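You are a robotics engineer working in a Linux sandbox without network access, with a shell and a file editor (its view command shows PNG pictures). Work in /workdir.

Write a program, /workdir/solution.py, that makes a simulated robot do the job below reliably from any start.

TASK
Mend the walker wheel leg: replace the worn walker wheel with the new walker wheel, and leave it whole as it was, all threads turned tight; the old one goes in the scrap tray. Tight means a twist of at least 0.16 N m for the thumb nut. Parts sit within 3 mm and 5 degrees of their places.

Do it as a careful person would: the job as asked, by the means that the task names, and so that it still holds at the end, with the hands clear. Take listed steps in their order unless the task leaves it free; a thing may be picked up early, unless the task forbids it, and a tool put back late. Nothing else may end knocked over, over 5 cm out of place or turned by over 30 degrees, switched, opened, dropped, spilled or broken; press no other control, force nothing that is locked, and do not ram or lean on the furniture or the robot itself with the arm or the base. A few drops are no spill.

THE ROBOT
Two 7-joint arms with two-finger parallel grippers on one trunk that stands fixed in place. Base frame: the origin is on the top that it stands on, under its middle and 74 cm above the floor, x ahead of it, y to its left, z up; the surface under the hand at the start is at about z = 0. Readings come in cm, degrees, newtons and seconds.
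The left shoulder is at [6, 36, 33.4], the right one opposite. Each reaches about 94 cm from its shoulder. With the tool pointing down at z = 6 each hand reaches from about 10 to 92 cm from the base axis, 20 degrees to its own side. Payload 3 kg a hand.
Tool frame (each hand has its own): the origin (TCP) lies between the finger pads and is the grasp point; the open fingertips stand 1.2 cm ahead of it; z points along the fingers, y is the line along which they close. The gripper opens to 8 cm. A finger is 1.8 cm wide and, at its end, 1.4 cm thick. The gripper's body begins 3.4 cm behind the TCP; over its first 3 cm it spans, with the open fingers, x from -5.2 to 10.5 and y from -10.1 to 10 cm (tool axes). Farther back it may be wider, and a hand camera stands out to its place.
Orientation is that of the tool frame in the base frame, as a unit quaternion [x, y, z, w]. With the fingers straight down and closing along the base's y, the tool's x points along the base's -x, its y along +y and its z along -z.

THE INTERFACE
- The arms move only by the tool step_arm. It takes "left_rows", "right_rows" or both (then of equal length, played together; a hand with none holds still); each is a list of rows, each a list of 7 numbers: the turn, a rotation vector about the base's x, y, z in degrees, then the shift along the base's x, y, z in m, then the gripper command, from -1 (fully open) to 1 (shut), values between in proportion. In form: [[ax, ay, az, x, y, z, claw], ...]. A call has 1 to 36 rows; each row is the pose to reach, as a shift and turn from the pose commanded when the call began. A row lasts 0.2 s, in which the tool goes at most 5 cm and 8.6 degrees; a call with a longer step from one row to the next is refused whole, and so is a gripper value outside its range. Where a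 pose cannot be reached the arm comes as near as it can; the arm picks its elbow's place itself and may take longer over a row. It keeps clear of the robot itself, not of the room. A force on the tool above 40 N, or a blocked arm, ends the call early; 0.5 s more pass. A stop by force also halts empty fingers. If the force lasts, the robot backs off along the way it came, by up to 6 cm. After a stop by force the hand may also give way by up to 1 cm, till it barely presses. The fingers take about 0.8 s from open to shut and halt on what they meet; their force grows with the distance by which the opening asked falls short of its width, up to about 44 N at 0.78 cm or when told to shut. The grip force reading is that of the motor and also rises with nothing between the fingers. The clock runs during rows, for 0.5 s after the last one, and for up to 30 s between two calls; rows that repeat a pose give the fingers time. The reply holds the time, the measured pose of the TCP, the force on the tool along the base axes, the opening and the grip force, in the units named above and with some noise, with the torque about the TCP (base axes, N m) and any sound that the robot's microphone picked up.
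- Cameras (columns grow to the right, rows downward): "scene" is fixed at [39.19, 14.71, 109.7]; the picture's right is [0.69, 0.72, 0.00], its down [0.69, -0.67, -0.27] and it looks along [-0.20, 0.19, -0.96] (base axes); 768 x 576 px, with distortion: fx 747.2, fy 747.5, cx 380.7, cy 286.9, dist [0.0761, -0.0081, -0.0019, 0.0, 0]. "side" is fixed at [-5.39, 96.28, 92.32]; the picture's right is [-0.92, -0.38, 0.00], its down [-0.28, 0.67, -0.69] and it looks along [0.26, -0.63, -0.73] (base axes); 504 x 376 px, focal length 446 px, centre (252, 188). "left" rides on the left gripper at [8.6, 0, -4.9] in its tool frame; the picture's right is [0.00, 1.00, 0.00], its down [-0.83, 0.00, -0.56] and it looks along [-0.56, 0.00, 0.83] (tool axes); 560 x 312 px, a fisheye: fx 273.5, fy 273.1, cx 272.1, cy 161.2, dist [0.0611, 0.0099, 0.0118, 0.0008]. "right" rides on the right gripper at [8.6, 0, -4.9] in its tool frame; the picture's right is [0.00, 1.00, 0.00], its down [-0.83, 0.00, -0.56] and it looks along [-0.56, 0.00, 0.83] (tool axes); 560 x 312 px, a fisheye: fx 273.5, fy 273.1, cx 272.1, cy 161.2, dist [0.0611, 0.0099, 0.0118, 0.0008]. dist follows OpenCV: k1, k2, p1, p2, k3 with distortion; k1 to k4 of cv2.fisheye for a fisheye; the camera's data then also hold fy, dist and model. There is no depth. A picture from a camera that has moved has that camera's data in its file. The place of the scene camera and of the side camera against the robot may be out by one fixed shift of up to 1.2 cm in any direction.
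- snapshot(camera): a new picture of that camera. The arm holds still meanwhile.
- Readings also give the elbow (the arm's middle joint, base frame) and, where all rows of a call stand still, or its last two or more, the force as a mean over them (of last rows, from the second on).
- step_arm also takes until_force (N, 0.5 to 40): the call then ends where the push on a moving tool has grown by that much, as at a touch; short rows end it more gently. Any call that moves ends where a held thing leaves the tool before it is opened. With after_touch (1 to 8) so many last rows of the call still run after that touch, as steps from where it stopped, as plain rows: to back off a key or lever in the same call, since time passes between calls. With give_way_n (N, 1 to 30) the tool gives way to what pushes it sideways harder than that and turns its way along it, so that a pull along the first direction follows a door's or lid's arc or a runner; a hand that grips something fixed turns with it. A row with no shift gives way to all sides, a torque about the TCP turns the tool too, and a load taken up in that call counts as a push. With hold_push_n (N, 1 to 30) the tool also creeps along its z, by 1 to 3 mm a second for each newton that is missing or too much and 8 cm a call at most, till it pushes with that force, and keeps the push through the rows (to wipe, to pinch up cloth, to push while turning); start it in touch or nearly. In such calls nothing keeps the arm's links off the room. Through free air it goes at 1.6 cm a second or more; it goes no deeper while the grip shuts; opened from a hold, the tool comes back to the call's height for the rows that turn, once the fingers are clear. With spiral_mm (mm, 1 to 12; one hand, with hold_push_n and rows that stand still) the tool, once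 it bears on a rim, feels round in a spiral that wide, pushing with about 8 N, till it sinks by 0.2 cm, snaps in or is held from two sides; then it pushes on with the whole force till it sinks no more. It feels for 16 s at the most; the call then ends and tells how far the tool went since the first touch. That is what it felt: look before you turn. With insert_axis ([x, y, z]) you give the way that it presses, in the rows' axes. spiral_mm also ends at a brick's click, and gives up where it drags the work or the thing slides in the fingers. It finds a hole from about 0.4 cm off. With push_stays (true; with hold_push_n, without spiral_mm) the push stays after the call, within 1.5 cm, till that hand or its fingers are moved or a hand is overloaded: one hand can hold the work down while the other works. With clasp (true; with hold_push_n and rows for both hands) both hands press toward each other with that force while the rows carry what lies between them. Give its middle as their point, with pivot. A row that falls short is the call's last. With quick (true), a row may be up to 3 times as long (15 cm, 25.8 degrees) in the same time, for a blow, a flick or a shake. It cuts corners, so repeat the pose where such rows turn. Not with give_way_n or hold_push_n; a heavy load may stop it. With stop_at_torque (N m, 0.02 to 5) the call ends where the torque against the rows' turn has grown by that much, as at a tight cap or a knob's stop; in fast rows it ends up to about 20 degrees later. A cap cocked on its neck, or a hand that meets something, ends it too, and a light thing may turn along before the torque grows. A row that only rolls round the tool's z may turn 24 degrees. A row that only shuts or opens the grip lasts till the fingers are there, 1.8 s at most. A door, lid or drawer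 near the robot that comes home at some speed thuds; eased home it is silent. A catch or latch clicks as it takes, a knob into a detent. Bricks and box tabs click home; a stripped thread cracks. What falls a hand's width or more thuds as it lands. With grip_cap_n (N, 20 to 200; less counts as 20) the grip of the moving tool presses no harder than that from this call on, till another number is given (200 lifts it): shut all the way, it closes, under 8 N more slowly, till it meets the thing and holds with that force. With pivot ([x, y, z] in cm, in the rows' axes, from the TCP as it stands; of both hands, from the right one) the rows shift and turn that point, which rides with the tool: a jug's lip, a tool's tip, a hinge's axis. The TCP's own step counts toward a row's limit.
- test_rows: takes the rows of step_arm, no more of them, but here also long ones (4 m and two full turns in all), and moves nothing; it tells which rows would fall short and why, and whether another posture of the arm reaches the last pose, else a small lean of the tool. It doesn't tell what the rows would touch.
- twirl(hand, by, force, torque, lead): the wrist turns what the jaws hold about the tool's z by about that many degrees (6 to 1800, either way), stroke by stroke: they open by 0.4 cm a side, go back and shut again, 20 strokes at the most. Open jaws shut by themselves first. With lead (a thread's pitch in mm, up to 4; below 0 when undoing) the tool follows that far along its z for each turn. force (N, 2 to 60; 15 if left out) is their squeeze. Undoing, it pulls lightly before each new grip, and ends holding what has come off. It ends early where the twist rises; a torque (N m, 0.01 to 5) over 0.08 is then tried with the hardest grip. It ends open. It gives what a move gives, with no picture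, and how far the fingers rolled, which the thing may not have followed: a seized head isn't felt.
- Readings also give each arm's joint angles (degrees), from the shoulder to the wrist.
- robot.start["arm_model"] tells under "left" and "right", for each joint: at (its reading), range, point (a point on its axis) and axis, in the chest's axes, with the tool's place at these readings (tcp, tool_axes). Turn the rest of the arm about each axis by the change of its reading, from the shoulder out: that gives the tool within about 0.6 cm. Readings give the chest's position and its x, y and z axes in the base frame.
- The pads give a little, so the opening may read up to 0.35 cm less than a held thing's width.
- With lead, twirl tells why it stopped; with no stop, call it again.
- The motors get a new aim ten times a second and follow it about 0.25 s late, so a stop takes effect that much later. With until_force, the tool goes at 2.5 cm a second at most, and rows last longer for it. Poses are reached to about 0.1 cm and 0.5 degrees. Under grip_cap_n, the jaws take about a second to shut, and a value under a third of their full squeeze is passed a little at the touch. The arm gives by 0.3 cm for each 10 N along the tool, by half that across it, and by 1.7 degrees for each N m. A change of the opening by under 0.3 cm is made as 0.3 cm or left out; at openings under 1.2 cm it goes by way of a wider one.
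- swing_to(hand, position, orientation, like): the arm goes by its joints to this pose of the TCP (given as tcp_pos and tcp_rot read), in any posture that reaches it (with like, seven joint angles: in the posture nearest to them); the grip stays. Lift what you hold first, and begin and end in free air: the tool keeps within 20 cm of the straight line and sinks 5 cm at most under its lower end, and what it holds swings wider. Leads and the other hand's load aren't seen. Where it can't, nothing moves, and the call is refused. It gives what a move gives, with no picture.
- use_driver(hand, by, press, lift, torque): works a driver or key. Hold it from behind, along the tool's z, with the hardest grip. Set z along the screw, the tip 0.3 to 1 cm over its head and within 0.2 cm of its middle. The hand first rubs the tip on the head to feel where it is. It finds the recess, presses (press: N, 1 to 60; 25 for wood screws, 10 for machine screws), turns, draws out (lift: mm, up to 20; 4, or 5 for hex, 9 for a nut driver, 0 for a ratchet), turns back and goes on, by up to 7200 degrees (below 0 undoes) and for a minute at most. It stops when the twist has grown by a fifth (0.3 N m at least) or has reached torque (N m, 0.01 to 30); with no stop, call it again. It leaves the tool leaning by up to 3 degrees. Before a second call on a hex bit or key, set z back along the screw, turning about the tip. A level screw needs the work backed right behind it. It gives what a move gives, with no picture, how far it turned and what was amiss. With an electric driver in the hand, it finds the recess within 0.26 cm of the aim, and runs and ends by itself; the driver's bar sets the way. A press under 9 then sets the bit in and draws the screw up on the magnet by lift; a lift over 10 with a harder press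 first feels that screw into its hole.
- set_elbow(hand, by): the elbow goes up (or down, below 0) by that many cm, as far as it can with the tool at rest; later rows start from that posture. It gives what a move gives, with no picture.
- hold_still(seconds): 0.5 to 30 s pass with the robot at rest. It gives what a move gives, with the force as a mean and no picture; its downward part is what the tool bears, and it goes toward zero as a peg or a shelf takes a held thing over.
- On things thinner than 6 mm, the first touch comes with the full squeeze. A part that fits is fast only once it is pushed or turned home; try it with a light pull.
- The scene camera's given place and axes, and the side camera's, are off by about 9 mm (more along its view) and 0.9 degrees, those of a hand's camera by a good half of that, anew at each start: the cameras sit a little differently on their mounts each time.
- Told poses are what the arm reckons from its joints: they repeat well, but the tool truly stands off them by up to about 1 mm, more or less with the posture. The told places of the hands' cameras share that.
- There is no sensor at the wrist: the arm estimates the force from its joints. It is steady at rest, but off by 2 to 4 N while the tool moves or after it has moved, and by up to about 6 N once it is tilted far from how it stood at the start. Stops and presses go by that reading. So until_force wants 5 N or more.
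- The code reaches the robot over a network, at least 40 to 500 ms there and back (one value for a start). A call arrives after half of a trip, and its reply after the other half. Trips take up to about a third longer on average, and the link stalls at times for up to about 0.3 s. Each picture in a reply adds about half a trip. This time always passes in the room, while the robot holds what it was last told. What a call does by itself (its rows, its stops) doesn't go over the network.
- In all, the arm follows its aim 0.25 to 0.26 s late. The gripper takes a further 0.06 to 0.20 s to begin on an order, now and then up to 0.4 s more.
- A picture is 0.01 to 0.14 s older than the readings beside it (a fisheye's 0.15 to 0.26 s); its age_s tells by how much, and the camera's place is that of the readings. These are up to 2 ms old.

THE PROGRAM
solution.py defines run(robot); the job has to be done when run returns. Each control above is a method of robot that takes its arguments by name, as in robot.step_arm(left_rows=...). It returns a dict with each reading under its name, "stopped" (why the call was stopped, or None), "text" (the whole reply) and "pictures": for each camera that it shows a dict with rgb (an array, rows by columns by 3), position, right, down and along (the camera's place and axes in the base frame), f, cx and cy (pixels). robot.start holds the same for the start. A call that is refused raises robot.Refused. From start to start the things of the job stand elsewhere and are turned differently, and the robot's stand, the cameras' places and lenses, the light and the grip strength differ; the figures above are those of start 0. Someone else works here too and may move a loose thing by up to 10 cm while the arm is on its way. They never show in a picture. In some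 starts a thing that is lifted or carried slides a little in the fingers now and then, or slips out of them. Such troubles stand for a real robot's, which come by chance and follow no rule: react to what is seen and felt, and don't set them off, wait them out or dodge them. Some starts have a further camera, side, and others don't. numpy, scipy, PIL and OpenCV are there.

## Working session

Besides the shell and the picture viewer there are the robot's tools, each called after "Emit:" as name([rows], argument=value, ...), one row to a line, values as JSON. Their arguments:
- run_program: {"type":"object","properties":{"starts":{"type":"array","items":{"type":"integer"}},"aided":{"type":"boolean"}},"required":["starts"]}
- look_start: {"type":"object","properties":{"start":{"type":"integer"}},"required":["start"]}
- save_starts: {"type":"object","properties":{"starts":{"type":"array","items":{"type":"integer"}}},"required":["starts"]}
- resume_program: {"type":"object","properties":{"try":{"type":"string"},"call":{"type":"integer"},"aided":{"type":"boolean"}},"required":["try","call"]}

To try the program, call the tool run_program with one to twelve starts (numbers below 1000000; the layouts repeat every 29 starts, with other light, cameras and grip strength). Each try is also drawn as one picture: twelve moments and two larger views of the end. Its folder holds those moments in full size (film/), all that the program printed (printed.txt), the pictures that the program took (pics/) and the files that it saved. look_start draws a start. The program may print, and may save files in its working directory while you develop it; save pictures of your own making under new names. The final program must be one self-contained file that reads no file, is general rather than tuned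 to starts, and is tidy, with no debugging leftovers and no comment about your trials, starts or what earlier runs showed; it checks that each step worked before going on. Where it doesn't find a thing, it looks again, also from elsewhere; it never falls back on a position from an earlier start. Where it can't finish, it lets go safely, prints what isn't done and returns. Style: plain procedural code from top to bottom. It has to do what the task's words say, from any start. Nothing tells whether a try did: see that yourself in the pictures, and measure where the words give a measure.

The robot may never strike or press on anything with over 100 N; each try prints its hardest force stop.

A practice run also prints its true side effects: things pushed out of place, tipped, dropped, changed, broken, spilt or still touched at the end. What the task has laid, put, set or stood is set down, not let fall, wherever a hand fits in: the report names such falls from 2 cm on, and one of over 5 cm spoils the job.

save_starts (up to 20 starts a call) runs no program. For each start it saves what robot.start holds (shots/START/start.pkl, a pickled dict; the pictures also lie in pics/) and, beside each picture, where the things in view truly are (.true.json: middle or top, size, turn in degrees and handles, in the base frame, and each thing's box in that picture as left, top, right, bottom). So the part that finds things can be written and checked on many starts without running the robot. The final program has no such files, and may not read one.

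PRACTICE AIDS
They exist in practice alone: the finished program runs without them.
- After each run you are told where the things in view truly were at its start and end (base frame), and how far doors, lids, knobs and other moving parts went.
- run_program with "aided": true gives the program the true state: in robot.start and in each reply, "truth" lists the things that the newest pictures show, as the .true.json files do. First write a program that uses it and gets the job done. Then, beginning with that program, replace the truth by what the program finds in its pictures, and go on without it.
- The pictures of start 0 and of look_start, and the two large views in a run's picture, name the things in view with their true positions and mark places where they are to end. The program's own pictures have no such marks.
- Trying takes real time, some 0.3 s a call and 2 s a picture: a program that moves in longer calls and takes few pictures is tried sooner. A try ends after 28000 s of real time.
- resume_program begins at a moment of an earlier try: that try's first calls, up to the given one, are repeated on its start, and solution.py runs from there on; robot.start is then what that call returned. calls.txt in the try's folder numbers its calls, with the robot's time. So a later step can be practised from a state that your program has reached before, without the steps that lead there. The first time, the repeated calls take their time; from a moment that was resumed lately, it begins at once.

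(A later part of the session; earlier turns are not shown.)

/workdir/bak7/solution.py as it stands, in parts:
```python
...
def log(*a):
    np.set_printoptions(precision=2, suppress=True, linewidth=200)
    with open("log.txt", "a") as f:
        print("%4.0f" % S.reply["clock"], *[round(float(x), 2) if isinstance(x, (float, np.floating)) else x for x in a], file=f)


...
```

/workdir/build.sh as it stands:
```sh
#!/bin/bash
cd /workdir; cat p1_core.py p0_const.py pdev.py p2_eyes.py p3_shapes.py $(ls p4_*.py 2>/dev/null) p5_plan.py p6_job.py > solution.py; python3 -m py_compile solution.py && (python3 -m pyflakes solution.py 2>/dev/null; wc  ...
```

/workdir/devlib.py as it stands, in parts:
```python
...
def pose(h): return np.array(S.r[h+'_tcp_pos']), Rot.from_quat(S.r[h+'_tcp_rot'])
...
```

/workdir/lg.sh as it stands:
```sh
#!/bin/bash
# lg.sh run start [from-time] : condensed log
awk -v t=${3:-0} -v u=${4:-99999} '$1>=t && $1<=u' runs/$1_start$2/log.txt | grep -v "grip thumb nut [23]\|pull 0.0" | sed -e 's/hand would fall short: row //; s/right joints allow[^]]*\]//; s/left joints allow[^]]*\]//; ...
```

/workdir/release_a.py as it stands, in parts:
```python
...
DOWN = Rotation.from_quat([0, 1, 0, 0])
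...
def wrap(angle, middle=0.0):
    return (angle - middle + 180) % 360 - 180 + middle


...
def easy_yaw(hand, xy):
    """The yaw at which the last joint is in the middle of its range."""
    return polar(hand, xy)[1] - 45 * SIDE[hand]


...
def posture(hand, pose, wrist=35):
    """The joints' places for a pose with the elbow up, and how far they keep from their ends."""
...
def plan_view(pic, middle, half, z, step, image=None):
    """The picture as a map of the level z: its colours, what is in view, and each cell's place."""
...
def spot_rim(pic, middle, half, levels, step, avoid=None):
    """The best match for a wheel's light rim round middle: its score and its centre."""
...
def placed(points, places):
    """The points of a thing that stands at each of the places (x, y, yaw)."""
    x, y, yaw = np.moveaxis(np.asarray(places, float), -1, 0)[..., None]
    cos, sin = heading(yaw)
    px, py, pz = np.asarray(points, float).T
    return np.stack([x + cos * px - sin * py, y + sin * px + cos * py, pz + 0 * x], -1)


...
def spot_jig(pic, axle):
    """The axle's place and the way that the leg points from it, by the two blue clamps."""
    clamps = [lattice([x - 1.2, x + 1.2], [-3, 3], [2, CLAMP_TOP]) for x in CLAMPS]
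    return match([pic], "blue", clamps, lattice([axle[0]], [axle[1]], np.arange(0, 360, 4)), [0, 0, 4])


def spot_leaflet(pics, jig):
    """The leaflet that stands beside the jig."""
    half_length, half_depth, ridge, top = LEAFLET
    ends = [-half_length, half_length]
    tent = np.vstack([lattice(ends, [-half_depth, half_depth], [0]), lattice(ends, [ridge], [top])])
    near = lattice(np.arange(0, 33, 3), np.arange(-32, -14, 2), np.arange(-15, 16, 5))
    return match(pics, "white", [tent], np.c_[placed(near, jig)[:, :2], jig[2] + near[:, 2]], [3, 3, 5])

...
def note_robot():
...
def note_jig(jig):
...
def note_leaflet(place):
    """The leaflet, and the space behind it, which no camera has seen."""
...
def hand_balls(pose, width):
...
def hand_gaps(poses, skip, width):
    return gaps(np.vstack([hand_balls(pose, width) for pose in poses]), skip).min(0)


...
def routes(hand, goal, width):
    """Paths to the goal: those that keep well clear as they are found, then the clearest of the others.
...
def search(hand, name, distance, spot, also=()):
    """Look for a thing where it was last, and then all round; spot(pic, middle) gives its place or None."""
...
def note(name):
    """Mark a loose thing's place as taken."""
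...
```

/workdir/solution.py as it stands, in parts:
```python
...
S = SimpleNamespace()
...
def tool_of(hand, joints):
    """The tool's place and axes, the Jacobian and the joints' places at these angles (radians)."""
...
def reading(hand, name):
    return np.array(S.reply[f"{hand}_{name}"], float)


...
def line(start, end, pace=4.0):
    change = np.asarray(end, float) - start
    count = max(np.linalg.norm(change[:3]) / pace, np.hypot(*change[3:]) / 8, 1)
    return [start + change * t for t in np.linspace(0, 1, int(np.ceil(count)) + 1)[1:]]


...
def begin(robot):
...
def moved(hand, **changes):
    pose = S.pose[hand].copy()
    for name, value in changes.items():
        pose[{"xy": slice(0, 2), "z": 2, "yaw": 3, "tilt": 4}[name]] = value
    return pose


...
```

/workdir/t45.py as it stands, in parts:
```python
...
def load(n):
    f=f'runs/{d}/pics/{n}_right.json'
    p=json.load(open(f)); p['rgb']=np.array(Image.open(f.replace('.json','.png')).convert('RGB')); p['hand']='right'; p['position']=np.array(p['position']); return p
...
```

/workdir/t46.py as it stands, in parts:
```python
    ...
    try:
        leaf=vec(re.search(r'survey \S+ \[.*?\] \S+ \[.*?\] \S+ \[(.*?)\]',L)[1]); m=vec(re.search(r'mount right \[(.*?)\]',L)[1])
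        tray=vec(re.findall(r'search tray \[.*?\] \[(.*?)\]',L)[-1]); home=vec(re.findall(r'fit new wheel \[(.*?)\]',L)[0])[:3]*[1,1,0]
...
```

View /workdir/runs/065_start292/film.png

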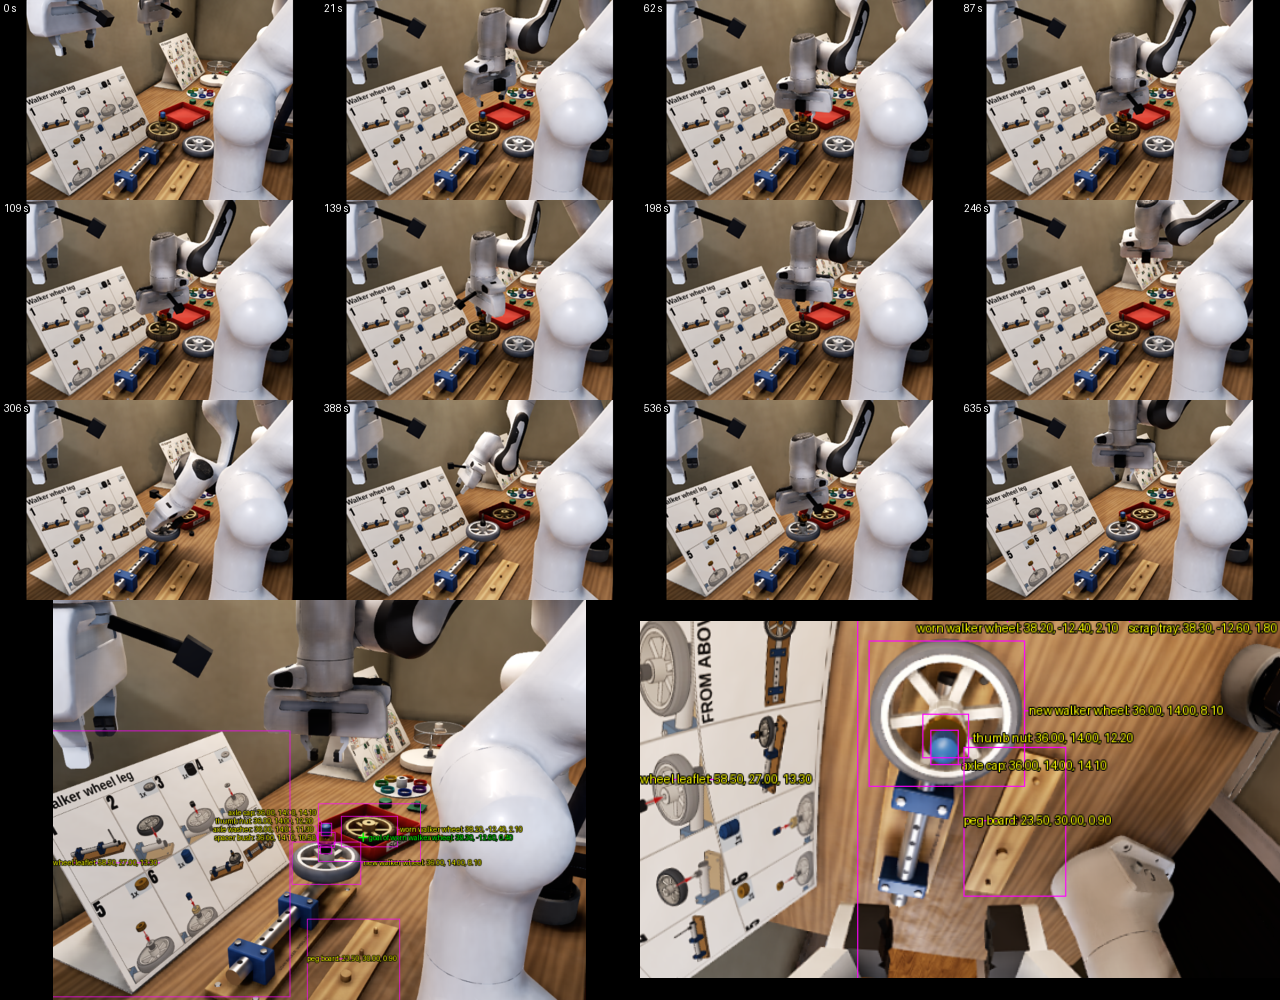

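```bash
cd /workdir && ls runs/065_start292 runs/065_start292/film; ls runs/065_start292/pics | head -80; head -70 runs/065_start292/calls.txt | tr '\n' ';'; W=200 ./lg.sh 057 263 0 400 | head -70
```

```text
runs/065_start292:
calls.txt
film
film.png
pics
printed.txt
solution.py

runs/065_start292/film:
00_0s.png
01_21s.png
02_62s.png
03_87s.png
04_109s.png
05_139s.png
06_198s.png
07_246s.png
08_306s.png
09_388s.png
10_536s.png
11_635s.png
000_left.json
000_left.png
000_right.json
000_right.png
000_scene.json
000_scene.png
000_side.json
000_side.png
008_right.json
008_right.png
010_right.json
010_right.png
012_right.json
012_right.png
016_right.json
016_right.png
019_right.json
019_right.png
023_right.json
023_right.png
027_right.json
027_right.png
030_right.json
030_right.png
175_right.json
175_right.png
183_right.json
183_right.png
193_right.json
193_right.png
200_right.json
200_right.png
204_right.json
204_right.png
214_right.json
214_right.png
224_right.json
224_right.png
227_right.json
227_right.png
233_right.json
233_right.png
240_right.json
240_right.png
249_right.json
249_right.png
257_right.json
257_right.png
263_right.json
263_right.png
267_right.json
267_right.png
279_right.json
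279_right.png
283_right.json
283_right.png
286_right.json
286_right.png
290_right.json
290_right.png
299_right.json
299_right.png
305_right.json
305_right.png
315_right.json
315_right.png
323_right.json
323_right.png
329_right.json
329_right.png
392_right.json
392_right.png
398_right.json
398_right.png
405_right.json
405_right.png
417_right.json
417_right.png
1 1.3 s step_arm;2 2.0 s step_arm;3 3.0 s step_arm;4 4.5 s step_arm;5 5.4 s step_arm;6 6.6 s step_arm;7 6.6 s snapshot;8 8.3 s step_arm;9 8.4 s snapshot;10 10.2 s step_arm;11 10.2 s snapshot;12 11.0 s test_rows;13 12.9 s step_arm;14 13.0 s snapshot;15 13.1 s test_rows;16 15.8 s step_arm;17 15.8 s snapshot;18 16.0 s test_rows;19 18.3 s step_arm;20 18.4 s snapshot;21 18.5 s test_rows;22 21.0 s step_arm;23 21.1 s snapshot;24 21.2 s test_rows;25 23.8 s step_arm;26 23.8 s snapshot;27 25.5 s test_rows;28 29.2 s step_arm;29 30.4 s step_arm;30 31.3 s step_arm;31 32.3 s step_arm;32 33.8 s step_arm;33 35.0 s step_arm;34 36.5 s step_arm;35 37.0 s test_rows;36 41.6 s step_arm;37 46.0 s step_arm;38 48.4 s step_arm;39 49.3 s step_arm;40 50.5 s step_arm;41 52.0 s step_arm;42 52.1 s test_rows;43 56.7 s step_arm;44 57.9 s step_arm;45 60.0 s step_arm;46 61.4 s step_arm;47 62.5 s step_arm;48 64.2 s step_arm;49 65.2 s step_arm;50 66.4 s step_arm;51 67.3 s step_arm;52 70.3 s step_arm;53 71.6 s step_arm;54 74.6 s step_arm;55 75.5 s step_arm;56 76.5 s step_arm;57 77.8 s step_arm;58 78.8 s step_arm;59 81.8 s step_arm;60 83.3 s step_arm;61 86.3 s step_arm;62 87.2 s step_arm;63 88.4 s step_arm;64 89.3 s step_arm;65 92.3 s step_arm;66 93.9 s step_arm;67 96.8 s step_arm;68 97.8 s step_arm;69 99.1 s step_arm;70 100.1 s step_arm; 11 survey 0.86 [35.75 14.5 8.65] 0.46 [35.75 14.5 89.8 ] 0.64 [56.12 26.43 83.85]
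 26 mount right [-0.22 -0.12 -0.3 -0.41 -0.67 -0.07 35.93 14.02] 0.26 [0.86 0.8 0.79 0.89 0.87]
 26 wheel new wheel 0.35 [23.93 8.02 2.25]
 26 wheel new wheel 0.92 [23.73 8.02 2.25]
 26 wheel new wheel 0.4 [24.13 8.22 2.25]
 26 tray 0.93 [ 38.13 -12.62 71.25]
 36 grip axle cap 1.69 [36. 14. 14.57]
 37 STOP None ["", 'heard: pop'] [35.95 13.97 16.55] 1.69
 51 parked axle cap [13.96 16.03 1.29] [6.32 0. ] 7 0
 169 pull 0.46
 183 parked thumb nut [ 9.94 10. 1.3 ] [220.1 0. ] 7 0
 195 grip washer 2.6 [35.93 14.05 12.27]
 213 parked washer [55.97 -7.93 1.33] [209.29 0. ] 7 0
 226 grip spacer 1.83 [35.94 14.09 11.34]
 244 parked spacer [41.94 0.05 1.54] [59.49 -0.34] 5.5 0
 248 tray 0.97 [ 38.13 -12.78 70.25]
 248 search tray [ 38.13 -12.62 0. ] [ 38.13 -12.78 70.25]
 254 wheel worn wheel 0.9 [35.93 14.02 8.65]
 254 fit worn wheel [35.9 13.95 8.66 0.09 -0.1 ] right [35.93 14.02 19.15 84.09 34. ] [35.93 14.02 10.15 84.09 34. ]
 260 grip worn wheel 2.93 [35.92 13.94 10.22]
 267 held wheel 0.58 [-0.11 0.13 -0.08 0.1 -0.24]
 274 laid [ 38.13 -12.74 0.37] [ 38.13 -12.78 0.4 ]
 277 wheel worn wheel 0.92 [ 38.13 -12.78 2.65]
 277 in tray [ 38.13 -12.78 0.4 ] [ 38.29 -12.62 70.25]
 284 wheel new wheel 0.54 [24.13 8.22 2.25]
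 284 fit new wheel [23.95 8.27 2.27 0.23 -0.48] right [ 23.73 8.02 12.75 163.04 34. ] [ 23.73 8.02 3.75 163.04 34. ]
 290 grip new wheel 2.93 [23.95 8.35 3.81]
 295 held wheel 0.57 [-0.03 -0.07 -0.08 0.54 0.31]
 310 seat [35.92 14.07 6.39]
 314 mounted [35.96 14.06 8.69 -0.09 -0.41]
 320 part spacer 0.83 [41.84 0.04 0.7 ]
 320 fit spacer [41.82 0.04 0. 0. 0. ] 0.76 0.15 [41.93 0.13 1.2 60.14 0. ]
 326 ref spacer 1.49 [-0.06 0. -0.04] 0.51 [-0.06 1.49 1.53]
 328 grip spacer 1.8 [41.83 0.1 1.49]
 334 held [1.06 1.18 0. ] 0.57
 340 helix [-0.1 -0.35 -4.4 ] [-1.8 -1.2 0.8]
 346 down spacer 9.8
 355 part washer 0.87 [55.92 -7.98 0.12]
 355 fit washer [55.91 -7.97 0. 0. 0. ] 0.81 0.07 [ 55.97 -7.93 1.2 209.31 0. ]
 362 ref washer 1.29 [0.11 0.03 0.01] 0.63 [0.03 1.29 1.28]
 364 grip washer 2.57 [55.95 -7.97 1.29]
 372 held [-1.66 1.28 0. ] 0.73
 380 helix [ 0.13 0.21 -4.9 ] [-2.4 0. 2.9]
 385 down washer 11.19
 391 part thumb nut 0.85 [9.81 9.97 0.86]
 391 fit thumb nut [9.82 9.95 0. 0. 0. ] 0.73 0.13 [ 9.94 10. 1.2 100.08 0. ]
 398 ref thumb nut 1.37 [-0.07 0.01 -0.04] 0.87 [-0.03 1.37 1.41]
```

```bash
cd /workdir && python3 - <<'EOF'
import cv2, glob, numpy as np
fs=sorted(glob.glob("runs/065_start292/film/*.png"))
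ims=[cv2.imread(f) for f in fs]
print(ims[0].shape)
t=ims[0][230:340,80:170]
for f,i in zip(fs,ims):
    r=cv2.matchTemplate(i,t,cv2.TM_CCOEFF_NORMED); print(f[-12:],cv2.minMaxLoc(r)[1:4:2])
cv2.imwrite("v/m292.png",np.vstack([np.hstack(ims[:2]),np.hstack(ims[2:4])]))
ps=sorted(glob.glob("runs/065_start292/pics/0[0-3]*_right.png"))
p=[cv2.imread(f) for f in ps][:9]
cv2.imwrite("v/p292.png",np.vstack([np.hstack(p[k:k+3]) for k in (0,3,6)]))
print(ps)
EOF
```

```text
(400, 640, 3)
lm/00_0s.png (1.0, (80, 230))
m/01_21s.png (0.9936535954475403, (80, 230))
m/02_62s.png (0.9936211109161377, (80, 230))
m/03_87s.png (0.993653416633606, (80, 230))
/04_109s.png (0.9936596751213074, (80, 230))
/05_139s.png (0.9936472177505493, (80, 230))
/06_198s.png (0.9937054514884949, (80, 230))
/07_246s.png (0.9937217235565186, (80, 230))
/08_306s.png (0.993360161781311, (80, 230))
/09_388s.png (0.9894072413444519, (79, 230))
/10_536s.png (0.8905054926872253, (68, 232))
/11_635s.png (0.8792876601219177, (68, 232))
['runs/065_start292/pics/000_right.png', 'runs/065_start292/pics/008_right.png', 'runs/065_start292/pics/010_right.png', 'runs/065_start292/pics/012_right.png', 'runs/065_start292/pics/016_right.png', 'runs/065_start292/pics/019_right.png', 'runs/065_start292/pics/023_right.png', 'runs/065_start292/pics/027_right.png', 'runs/065_start292/pics/030_right.png']
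```

View /workdir/v/m292.png

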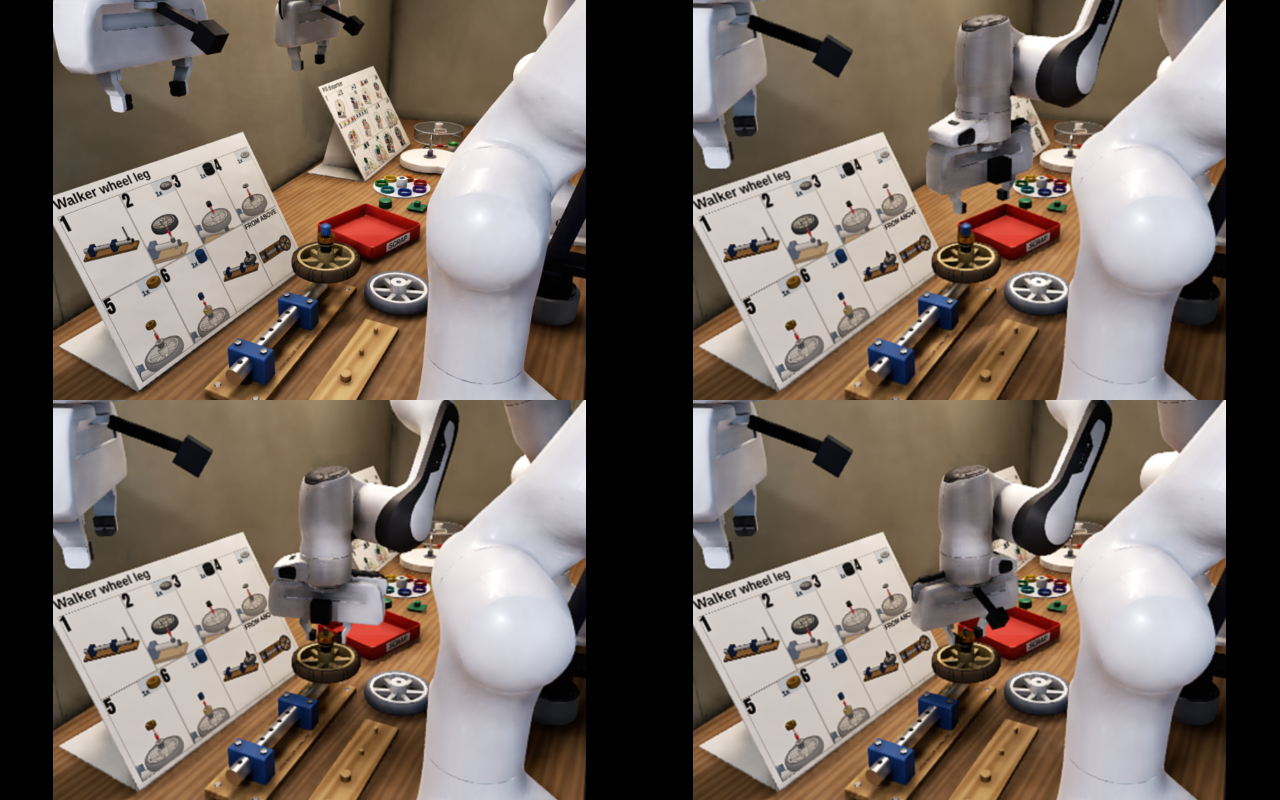

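```bash
cd /workdir && python3 - <<'EOF'
import cv2, glob, json, numpy as np
ps=sorted(glob.glob("runs/065_start292/pics/*_right.png"))
sel=[p for p in ps if 224<=int(p.split("/")[-1][:3])<=329]
for p in sel:
    j=json.load(open(p[:-3]+"json")); print(p[-13:], np.round(j["position"],1), np.round(j["along"],2), np.round(j["right"],2))
ims=[cv2.putText(cv2.resize(cv2.imread(p),None,fx=.7,fy=.7),p[-13:-10],(5,20),0,.7,(0,255,255),2) for p in sel[:16]]
while len(ims)%4: ims.append(0*ims[0])
cv2.imwrite("v/p292.png",np.vstack([np.hstack(ims[k:k+4]) for k in range(0,len(ims),4)]))
EOF
awk '$2>300 && $2<470' runs/065_start292/calls.txt | tr '\n' ';'
```

```text
224_right.png [40.2 12.7 28.3] [-0.01  0.   -1.  ] [-0.27 -0.96 -0.  ]
227_right.png [32.  -4.2 12.4] [-0.25  0.5  -0.83] [-0.9  -0.44  0.  ]
233_right.png [33.7 -7.7  6.4] [-0.25  0.5  -0.83] [-0.9  -0.44  0.  ]
240_right.png [38.   5.6 21.8] [-0.14  0.54 -0.83] [-0.97 -0.25 -0.  ]
249_right.png [59.9 -8.  12.3] [-0.5  -0.26 -0.83] [ 0.46 -0.89 -0.  ]
257_right.png [64.  -5.6  6.1] [-0.5  -0.26 -0.83] [ 0.46 -0.89  0.  ]
263_right.png [56.4 -9.6 22. ] [-0. -0. -1.] [ 0.22 -0.98  0.  ]
267_right.png [ 54.2 -14.6  17.5] [ 0.37  0.42 -0.83] [-0.75  0.66  0.  ]
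279_right.png [61.8 -5.7 22. ] [ 0.   -0.01 -1.  ] [ 0.69 -0.73  0.01]
283_right.png [55.1 -2.5 12.5] [ 0.5  -0.25 -0.83] [0.46 0.89 0.  ]
286_right.png [ 54.7 -15.   17.6] [ 0.37  0.42 -0.83] [-0.74  0.67  0.  ]
290_right.png [55.4 -1.7 12.4] [ 0.47 -0.3  -0.83] [0.54 0.84 0.  ]
299_right.png [55.4 -1.6  6.1] [ 0.48 -0.3  -0.83] [0.53 0.84 0.  ]
305_right.png [37.9  5.5 21.5] [-0.14  0.55 -0.83] [-0.97 -0.24  0.  ]
315_right.png [ 8.8  5.3 12.3] [-0.12  0.55 -0.83] [-0.97 -0.22 -0.01]
323_right.png [9.6 1.4 6.2] [-0.12  0.55 -0.83] [-0.97 -0.22 -0.01]
329_right.png [37.9  5.6 21.7] [-0.13  0.55 -0.83] [-0.97 -0.25 -0.  ]
183 302.3 s step_arm;184 304.6 s step_arm;185 305.9 s step_arm;186 307.3 s step_arm;187 310.1 s step_arm;188 310.1 s snapshot;189 310.3 s test_rows;190 313.3 s step_arm;191 313.4 s snapshot;192 314.8 s step_arm;193 315.8 s step_arm;194 316.5 s step_arm;195 318.5 s step_arm;196 319.4 s step_arm;197 319.5 s snapshot;198 320.9 s step_arm;199 322.2 s step_arm;200 322.3 s test_rows;201 324.4 s step_arm;202 325.4 s step_arm;203 325.4 s snapshot;204 326.5 s step_arm;205 331.0 s step_arm;206 335.2 s step_arm;207 336.7 s step_arm;208 338.3 s step_arm;209 338.5 s test_rows;210 343.9 s step_arm;211 343.9 s snapshot;212 345.6 s step_arm;213 346.8 s step_arm;214 347.7 s step_arm;215 348.5 s step_arm;216 350.4 s step_arm;217 351.6 s step_arm;218 352.5 s step_arm;219 352.6 s snapshot;220 354.0 s step_arm;221 355.5 s step_arm;222 356.9 s step_arm;223 357.0 s test_rows;224 359.2 s step_arm;225 359.3 s snapshot;226 359.9 s test_rows;227 365.2 s step_arm;228 365.3 s snapshot;229 368.5 s test_rows;230 370.2 s step_arm;231 371.4 s step_arm;232 373.9 s step_arm;233 376.1 s step_arm;234 377.5 s step_arm;235 378.8 s step_arm;236 380.6 s step_arm;237 380.9 s test_rows;238 388.0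 s step_arm;239 388.0 s snapshot;240 388.5 s test_rows;241 396.8 s step_arm;242 398.5 s step_arm;243 398.6 s snapshot;244 398.7 s test_rows;245 402.5 s step_arm;246 402.5 s snapshot;247 405.8 s test_rows;248 409.6 s step_arm;249 409.6 s snapshot;250 411.1 s step_arm;251 412.3 s step_arm;252 413.2 s step_arm;253 414.2 s step_arm;254 415.1 s step_arm;255 415.9 s step_arm;256 417.8 s step_arm;257 418.8 s step_arm;258 418.8 s snapshot;259 420.2 s step_arm;260 421.6 s step_arm;261 421.9 s test_rows;262 429.2 s step_arm;263 430.2 s step_arm;264 430.3 s snapshot;265 431.3 s step_arm;266 435.8 s step_arm;267 439.2 s step_arm;268 440.4 s step_arm;269 441.4 s step_arm;270 442.7 s step_arm;271 442.8 s test_rows;272 448.0 s step_arm;273 448.1 s snapshot;274 449.5 s step_arm;275 450.7 s step_arm;276 451.6 s step_arm;277 452.4 s step_arm;278 454.4 s step_arm;279 455.3 s step_arm;280 455.4 s snapshot;281 456.6 s step_arm;282 457.9 s step_arm;283 458.0 s test_rows;284 460.8 s step_arm;285 461.7 s step_arm;286 461.8 s snapshot;287 462.8 s step_arm;288 467.3 s step_arm;289 469.6 s step_arm;
```

View /workdir/v/p292.png

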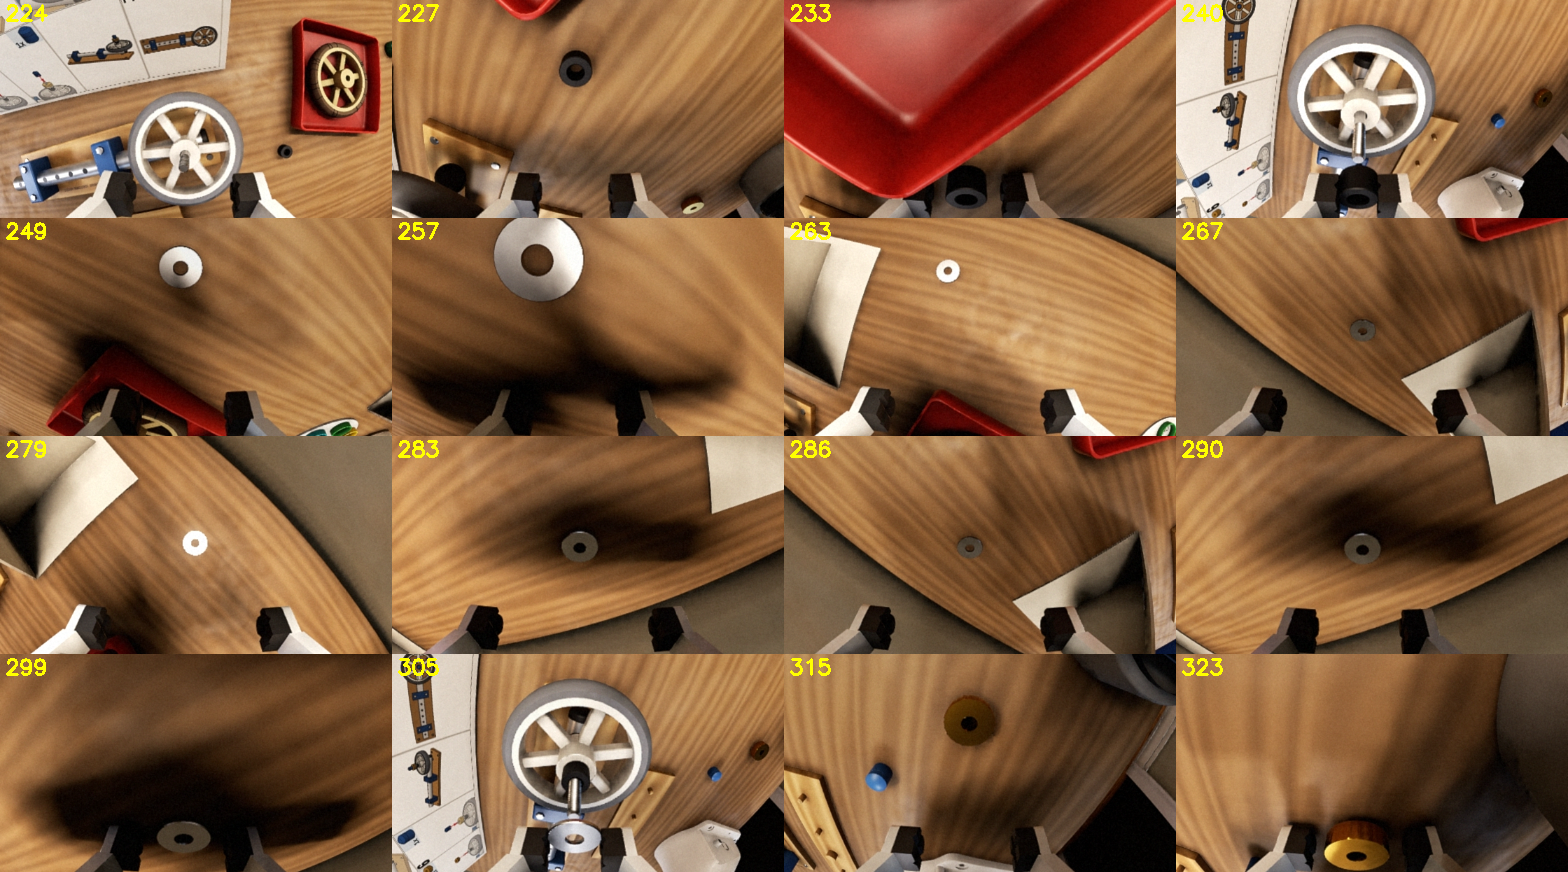

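View /workdir/runs/065_start292/film/09_388s.png

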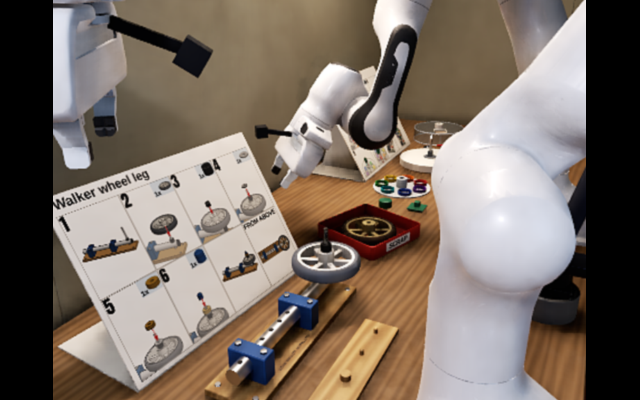

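```bash
cd /workdir && cat > probe_paths.py <<'EOF'


import pickle
_play, _look, _run, PATHS = play, look, run, []


def play(hand, poses, width=None, **options):
    start = S.pose[hand].copy()
    try:
        return _play(hand, poses, width, **options)
    finally:
        PATHS.append((S.reply["clock"], hand, np.array([start, *poses]), S.width[hand], reading(hand, "joint angles"), S.reply["text"], S.blocks.get("leaflet")))


def look(hand):
    reply = S.robot.snapshot(camera=hand)
    pic = reply["pictures"][hand]
    log("truth", [(t["name"], t.get("middle") or t.get("pos") or t, t["yaw"]) for t in reply.get("truth", []) if "leaflet" in t["name"] or "washer" in t["name"]])
    return dict(pic, hand=hand, position=np.array(pic["position"], float))


def run(robot):
    try:
        _run(robot)
    finally:
        pickle.dump((PATHS, S.arm), open("paths.pkl", "wb"))
EOF
./build.sh && cat probe_paths.py >> solution.py
```

```text
1693 solution.py
```

Emit:
run_program(starts=[292], aided=true)

```text
start 292: the program ran to its end; ended at 563 s after 337 calls; force stops 0; side effects: none; picture: runs/066_start292/film.png
truly, at the start (base frame, cm): new walker wheel middle [24.0, 8.3, 1.7], turned -161.0 degrees; spacer bush middle [36.0, 14.0, 10.5], turned -90.0 degrees; axle washer middle [36.0, 14.0, 11.3], turned -90.0 degrees; thumb nut middle [36.0, 14.0, 12.2], turned -90.0 degrees; axle cap middle [36.0, 14.0, 14.1], turned -90.0 degrees; worn walker wheel middle [36.0, 14.0, 8.1], turned -90.0 degrees; scrap top [38.2, -12.6, 0.4], turned -109.0 degrees; wheel leaflet middle [56.3, 25.7, 13.3], turned -96.0 degrees; scrap tray middle [38.2, -12.6, 1.8], turned -109.0 degrees
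truly, at the end (base frame, cm): new walker wheel middle [36.0, 14.0, 8.1], turned -160.0 degrees; spacer bush middle [35.9, 14.0, 10.5], turned -93.0 degrees; axle washer middle [36.0, 14.1, 11.3], turned -98.0 degrees; thumb nut middle [36.0, 14.0, 12.2], turned 166.0 degrees; axle cap middle [36.0, 14.0, 14.1], turned -90.0 degrees; worn walker wheel middle [38.2, -12.5, 2.1], turned -93.0 degrees; scrap top [38.3, -12.6, 0.4], turned -109.0 degrees; wheel leaflet middle [56.3, 25.7, 13.3], turned -96.0 degrees; peg board middle [23.5, 30.0, 0.9], turned -90.0 degrees; scrap tray middle [38.3, -12.6, 1.8], turned -109.0 degrees
Done.
```

```bash
cd /workdir && cp release_a.py solution.py && grep -E "survey|mount right|parked washer" runs/066_start292/log.txt; python3 - <<'EOF'
import cv2, glob, json, numpy as np, importlib.util
spec=importlib.util.spec_from_file_location("sol","release_a.py"); m=importlib.util.module_from_spec(spec); spec.loader.exec_module(m)
import re
l=[x for x in open("runs/066_start292/log.txt") if "mount right" in x][0]
m.S.mount={"right":np.array([float(x) for x in re.search(r"\[(.*?)\]",l).group(1).split()][:6])}
ims=[]
for n in (224,240,263,267,279,283,286,290,305,329):
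    p=f"runs/065_start292/pics/{n}_right"
    j=json.load(open(p+".json")); pic=dict(j,hand="right",position=np.array(j["position"]),rgb=cv2.imread(p+".png"))
    view,seen,grid=m.plan_view(pic,np.array([55,5]),18,0,0.1)
    view=(view*seen[...,None]).astype(np.uint8).copy()
    for place,col in (([56.3,25.7,84],(0,255,0)),([58.5,27,88],(0,0,255))):
        c=m.placed([[-21,-9.65,0],[-21,9.65,0],[21,9.65,0],[21,-9.65,0]],place)[:,:2]
        cv2.polylines(view,[np.int32((c-[37,-13])*10)],True,col,1)
    view=view[::-1].copy()
    ims.append(cv2.putText(view,str(n),(5,20),0,.7,(0,255,255),2))
cv2.imwrite("v/l292.png",np.vstack([np.hstack(ims[:5]),np.hstack(ims[5:])]))
EOF
```

```text
  10 survey 0.78 [35.25 12.75 10.15] 0.27 [35.25 12.75 89.96] 0.66 [55.92 25.4  84.01]
  24 mount right [ 0.32  0.15  0.54 -0.48  0.4  -0.3  35.9  13.98] 0.19 [0.85 0.8  0.82 0.86 0.85]
 203 parked washer [57.86 -6.03  1.38] [60.02  0.  ] 7 0
```

View /workdir/v/l292.png

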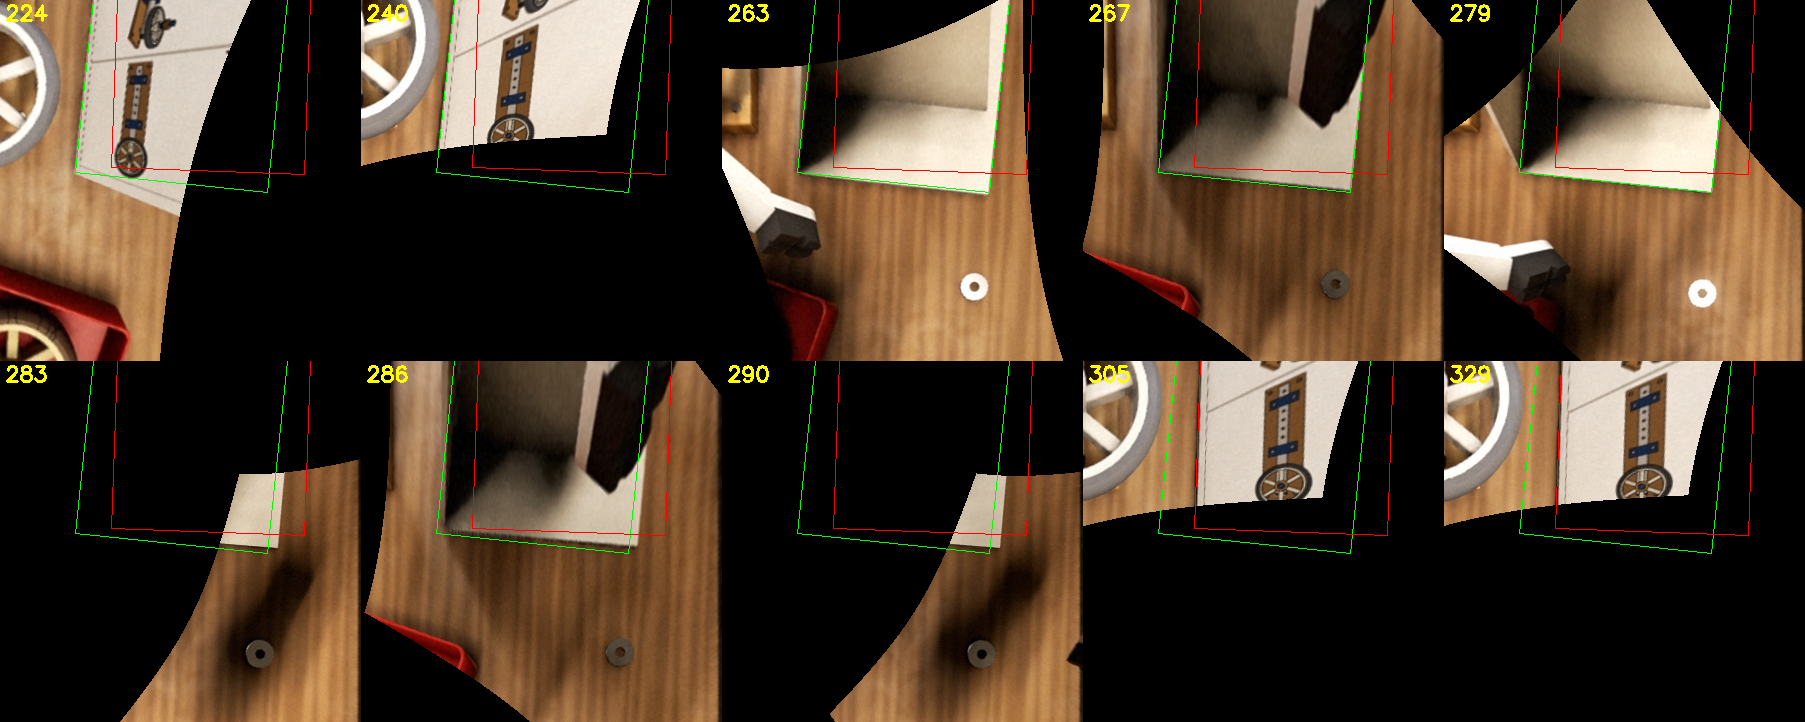

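```bash
cd /workdir && cat > t47.py <<'EOF'
import cv2, glob, json, pickle, numpy as np, importlib.util, sys
spec=importlib.util.spec_from_file_location("sol",sys.argv[1] if len(sys.argv)>1 else "release_a.py"); m=importlib.util.module_from_spec(spec); spec.loader.exec_module(m)
np.set_printoptions(precision=1,suppress=True,linewidth=200)
S=m.S
PATHS,S.arm=pickle.load(open("runs/066_start292/paths.pkl","rb"))
S.mount={"right":np.zeros(6)}; S.held=None; S.failures=0; S.chance=np.random.default_rng(0)
def load(n):
    p=f"runs/065_start292/pics/{n:03d}_right"
    j=json.load(open(p+".json")); return dict(j,hand="right",position=np.array(j["position"]),rgb=cv2.imread(p+".png")[...,::-1].copy())
def pose_of(n):
    pic=load(n); A=np.array([pic["right"],pic["down"],pic["along"]]).T
    B=np.array([[0,1,0],[-0.83,0,-0.56],[-0.56,0,0.83]]).T
    R=m.Rotation.from_matrix(A@np.linalg.inv(B)); yaw,tilt,_=(R*m.DOWN.inv()).as_euler("ZYX",degrees=True)
    t=pic["position"]-R.apply(m.CAMERA); return np.r_[t,m.wrap(yaw,m.easy_yaw("right",t)),tilt]
pics=[load(n) for n in (8,10,12)]
levels=m.WHEEL_SEAT+m.RIM_TOP+np.array([-1.5,0,1.5])
score,axle=max([m.spot_rim(p,np.array([35,5]),45,levels,0.25) for p in pics[:2]],key=lambda f:f[0])
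jf,jig=m.spot_jig(pics[-1],axle); lf,leaflet=m.spot_leaflet(pics,jig)
print(axle,jig,lf,leaflet)
m.note_robot(); m.note_jig(np.r_[36,14,jig[2]]); m.note_leaflet(leaflet)
S.axle=np.array([36,14.]); S.place={"tray":np.array([38.2,-12.6,71.]),m.NEW:np.array([36,14,6.4])}; m.note("tray"); m.note(m.NEW)
def true_gap(balls,place):
    L,D,R,T=m.LEAFLET
    pts=np.array([[x,D+(R-D)*t,T*t] for x in np.arange(-L,L+.1,.5) for t in np.linspace(0,1,60)]+[[x,-D+(R+D)*t,T*t] for x in np.arange(-L,L+.1,.5) for t in np.linspace(0,1,60)])
    P=m.placed(pts,place); d=np.linalg.norm(balls[:,None,:3]-P,axis=2).min(1)-balls[:,3]; return d.min(),d.argmin()
for a,b,w in ((pose_of(279),pose_of(283),8),(np.r_[pose_of(299)[:2],7.2,pose_of(299)[3:]],np.r_[36,14,18.5,m.easy_yaw("right",S.axle),0],3)):
    S.pose={"right":a}; print(a,b)
    path=next(m.routes("right",b,w))
    print(len(path))
    for p in path:
        pts,_=m.posture("right",p); fore=np.c_[pts[4]+np.outer([0,.3,.6],pts[3]-pts[4]),[7.5,8,7]]
        k=list(S.blocks).index("leaflet")
        print(p, "est %.1f"%m.hand_gaps([p],(),w)[k], "true %.1f ball %d"%true_gap(m.hand_balls(p,w),[56.3,25.7,84]), "fore %.1f"%true_gap(fore,[56.3,25.7,84])[0])
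EOF
python3 t47.py
```

```text
[35.2 13.5  8.7] [35.2 13.5 89.5] 0.6550808583375718 [55.8 25.3 83.9]
[ 58.7  -8.8  13.2 223.5  33.9] [ 62.8  -6.4   7.6 -27.1  -0.1]
42
[ 55.3 -10.5  13.2 223.5  33.9] est 7.1 true 9.1 ball 16 fore 25.5
[ 51.9 -12.2  13.2 223.5  33.9] est 9.3 true 11.3 ball 16 fore 28.2
[ 48.5 -14.   13.2 223.5  33.9] est 11.7 true 14.0 ball 16 fore 31.1
[ 45.1 -15.7  13.2 223.5  33.9] est 14.5 true 16.9 ball 16 fore 34.1
[ 45.1 -15.7  13.2 215.7  32.8] est 14.4 true 16.8 ball 16 fore 33.2
[ 45.1 -15.7  13.2 207.9  31.8] est 14.4 true 16.8 ball 16 fore 32.1
[ 45.1 -15.7  13.2 200.   30.7] est 14.1 true 16.7 ball 22 fore 30.6
[ 45.1 -15.7  13.2 192.2  29.6] est 13.0 true 15.5 ball 22 fore 27.1
[ 45.1 -15.7  13.2 184.4  28.6] est 12.0 true 14.5 ball 22 fore 27.9
[ 45.1 -15.7  13.2 176.5  27.5] est 11.1 true 13.6 ball 22 fore 28.1
[ 45.1 -15.7  13.2 168.7  26.4] est 10.4 true 12.9 ball 22 fore 27.8
[ 45.1 -15.7  13.2 160.9  25.4] est 10.0 true 12.5 ball 22 fore 27.4
[ 45.1 -15.7  13.2 153.   24.3] est 9.7 true 12.1 ball 20 fore 26.8
[ 45.1 -15.7  13.2 145.2  23.3] est 9.5 true 11.8 ball 20 fore 26.2
[ 45.1 -15.7  13.2 137.4  22.2] est 9.6 true 11.9 ball 20 fore 25.6
[ 45.1 -15.7  13.2 129.5  21.1] est 9.6 true 12.0 ball 5 fore 24.9
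[ 45.1 -15.7  13.2 121.7  20.1] est 10.0 true 12.2 ball 5 fore 24.3
[ 45.1 -15.7  13.2 113.9  19. ] est 10.5 true 12.7 ball 5 fore 23.8
[ 45.1 -15.7  13.2 106.   17.9] est 11.3 true 13.5 ball 5 fore 23.4
[ 45.1 -15.7  13.2  98.2  16.9] est 12.0 true 14.4 ball 5 fore 23.0
[ 45.1 -15.7  13.2  90.4  15.8] est 11.6 true 15.1 ball 15 fore 22.7
[ 45.1 -15.7  13.2  82.5  14.8] est 11.4 true 15.2 ball 15 fore 22.5
[ 45.1 -15.7  13.2  74.7  13.7] est 11.5 true 15.3 ball 26 fore 22.5
[ 45.1 -15.7  13.2  66.9  12.6] est 11.7 true 15.5 ball 26 fore 22.5
[ 45.1 -15.7  13.2  59.   11.6] est 12.2 true 15.7 ball 18 fore 22.7
[ 45.1 -15.7  13.2  51.2  10.5] est 12.7 true 15.8 ball 18 fore 22.9
[ 45.1 -15.7  13.2  43.4   9.5] est 13.3 true 15.9 ball 17 fore 23.2
[ 45.1 -15.7  13.2  35.5   8.4] est 13.4 true 16.0 ball 21 fore 23.5
[ 45.1 -15.7  13.2  27.7   7.3] est 12.5 true 15.0 ball 21 fore 23.9
[ 45.1 -15.7  13.2  19.9   6.3] est 11.7 true 14.2 ball 21 fore 24.2
[ 45.1 -15.7  13.2  12.    5.2] est 11.0 true 13.4 ball 21 fore 24.6
[ 45.1 -15.7  13.2   4.2   4.1] est 10.4 true 12.9 ball 21 fore 24.9
[ 45.1 -15.7  13.2  -3.6   3.1] est 10.0 true 12.5 ball 21 fore 25.3
[ 45.1 -15.7  13.2 -11.5   2. ] est 9.9 true 12.3 ball 21 fore 25.5
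[ 45.1 -15.7  13.2 -19.3   1. ] est 10.0 true 12.3 ball 21 fore 25.8
[ 45.1 -15.7  13.2 -27.1  -0.1] est 9.9 true 12.3 ball 23 fore 26.0
[ 48.6 -13.9  12.  -27.1  -0.1] est 7.4 true 9.3 ball 23 fore 22.1
[ 52.2 -12.   10.9 -27.1  -0.1] est 5.1 true 7.1 ball 13 fore 18.3
[ 55.7 -10.2   9.8 -27.1  -0.1] est 2.9 true 4.9 ball 13 fore 14.7
[ 59.2  -8.3   8.7 -27.1  -0.1] est 0.7 true 2.8 ball 23 fore 11.2
[ 62.8  -6.4   7.6 -27.1  -0.1] est 0.8 true 3.4 ball 12 fore 8.0
[ 62.8  -6.4   7.6 -27.1  -0.1] est 0.8 true 3.4 ball 12 fore 8.0
[ 62.7  -6.2   7.2 -32.3  -0.1] [ 36.   14.   18.5 104.    0. ]
34
[ 59.9  -8.1   9.1 -32.3  -0.1] est 1.0 true 3.5 ball 23 fore 10.8
[ 57.1 -10.   11.  -32.3  -0.1] est 2.9 true 4.8 ball 23 fore 14.1
[ 54.3 -11.9  12.9 -32.3  -0.1] est 5.0 true 7.0 ball 13 fore 17.5
[ 51.5 -13.7  14.7 -32.3  -0.1] est 7.1 true 9.1 ball 23 fore 21.0
[ 48.6 -15.4  16.6 -32.3  -0.1] est 9.2 true 11.3 ball 23 fore 24.7
[ 45.8 -17.1  18.5 -32.3  -0.1] est 11.8 true 14.2 ball 23 fore 28.1
[ 45.8 -17.1  18.5 -24.8  -0.1] est 11.8 true 14.2 ball 21 fore 28.1
[ 45.8 -17.1  18.5 -17.2  -0.1] est 11.8 true 14.2 ball 21 fore 28.1
[ 45.8 -17.1  18.5  -9.6  -0.1] est 11.9 true 14.4 ball 21 fore 28.1
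[ 45.8 -17.1  18.5  -2.   -0.1] est 12.3 true 14.7 ball 21 fore 28.1
[ 45.8 -17.1  18.5   5.5  -0.1] est 12.8 true 15.3 ball 21 fore 28.1
[ 45.8 -17.1  18.5  13.1  -0.1] est 13.5 true 16.1 ball 21 fore 28.1
[ 45.8 -17.1  18.5  20.7  -0.1] est 14.3 true 16.9 ball 21 fore 28.1
[ 45.8 -17.1  18.5  28.3  -0.1] est 15.3 true 17.9 ball 21 fore 28.1
[ 45.8 -17.1  18.5  35.9  -0. ] est 16.3 true 18.7 ball 17 fore 28.1
[ 45.8 -17.1  18.5  43.4  -0. ] est 16.3 true 18.7 ball 17 fore 28.1
[ 45.8 -17.1  18.5  51.   -0. ] est 16.3 true 18.7 ball 17 fore 28.1
[ 45.8 -17.1  18.5  58.6  -0. ] est 16.4 true 18.9 ball 17 fore 28.1
[ 45.8 -17.1  18.5  66.2  -0. ] est 16.6 true 19.0 ball 14 fore 28.1
[ 45.8 -17.1  18.5  73.7  -0. ] est 16.4 true 18.8 ball 14 fore 28.1
[ 45.8 -17.1  18.5  81.3  -0. ] est 16.3 true 18.7 ball 14 fore 28.1
[ 45.8 -17.1  18.5  88.9  -0. ] est 16.3 true 18.7 ball 14 fore 28.1
[ 45.8 -17.1  18.5  96.5  -0. ] est 16.3 true 18.7 ball 5 fore 28.1
[ 45.8 -17.1  18.5 104.    0. ] est 15.5 true 17.6 ball 20 fore 28.1
[ 45.8 -13.8  18.5 104.    0. ] est 12.3 true 14.3 ball 20 fore 26.0
[ 45.6 -10.4  18.5 104.    0. ] est 9.0 true 11.1 ball 20 fore 24.1
[ 45.2  -6.9  18.5 104.    0. ] est 5.7 true 7.9 ball 20 fore 22.4
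[ 44.4  -3.4  18.5 104.    0. ] est 2.9 true 5.3 ball 20 fore 21.2
[ 43.3   0.1  18.5 104.    0. ] est 2.1 true 4.2 ball 20 fore 20.4
[ 42.    3.7  18.5 104.    0. ] est 3.1 true 4.8 ball 22 fore 20.2
[ 40.3   7.2  18.5 104.    0. ] est 4.9 true 6.6 ball 22 fore 20.7
[ 38.3  10.6  18.5 104.    0. ] est 6.9 true 8.6 ball 22 fore 21.7
[ 36.   14.   18.5 104.    0. ] est 9.2 true 10.9 ball 22 fore 23.4
[ 36.   14.   18.5 104.    0. ] est 9.2 true 10.9 ball 22 fore 23.4
```

```bash
cd /workdir && cat > probe_leaf.py <<'EOF'


def run(robot):
    begin(robot); note_robot(); hand="right"
    np.set_printoptions(precision=1,suppress=True,linewidth=200)
    def show():
        j=reading(hand,"joint angles")
        print(S.pose[hand], j, "real", np.array(tool_of(hand,np.radians(j))[3])[3:].ravel(), "model", np.array(posture(hand,S.pose[hand])[0])[3:].ravel())
        for cam in ("scene","side"):
            r=robot.snapshot(camera=cam)
        print([(t["name"],t.get("middle"),t["yaw"]) if "middle" in t else t for t in r["truth"] if "leaflet" in t["name"]])
    show()
    S.width[hand]=4.3
    play(hand,line(S.pose[hand],moved(hand,z=2),1)); print(S.reply["text"][-200:])
    show()
EOF
./build.sh && cat probe_leaf.py >> solution.py
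```

```text
1693 solution.py
```

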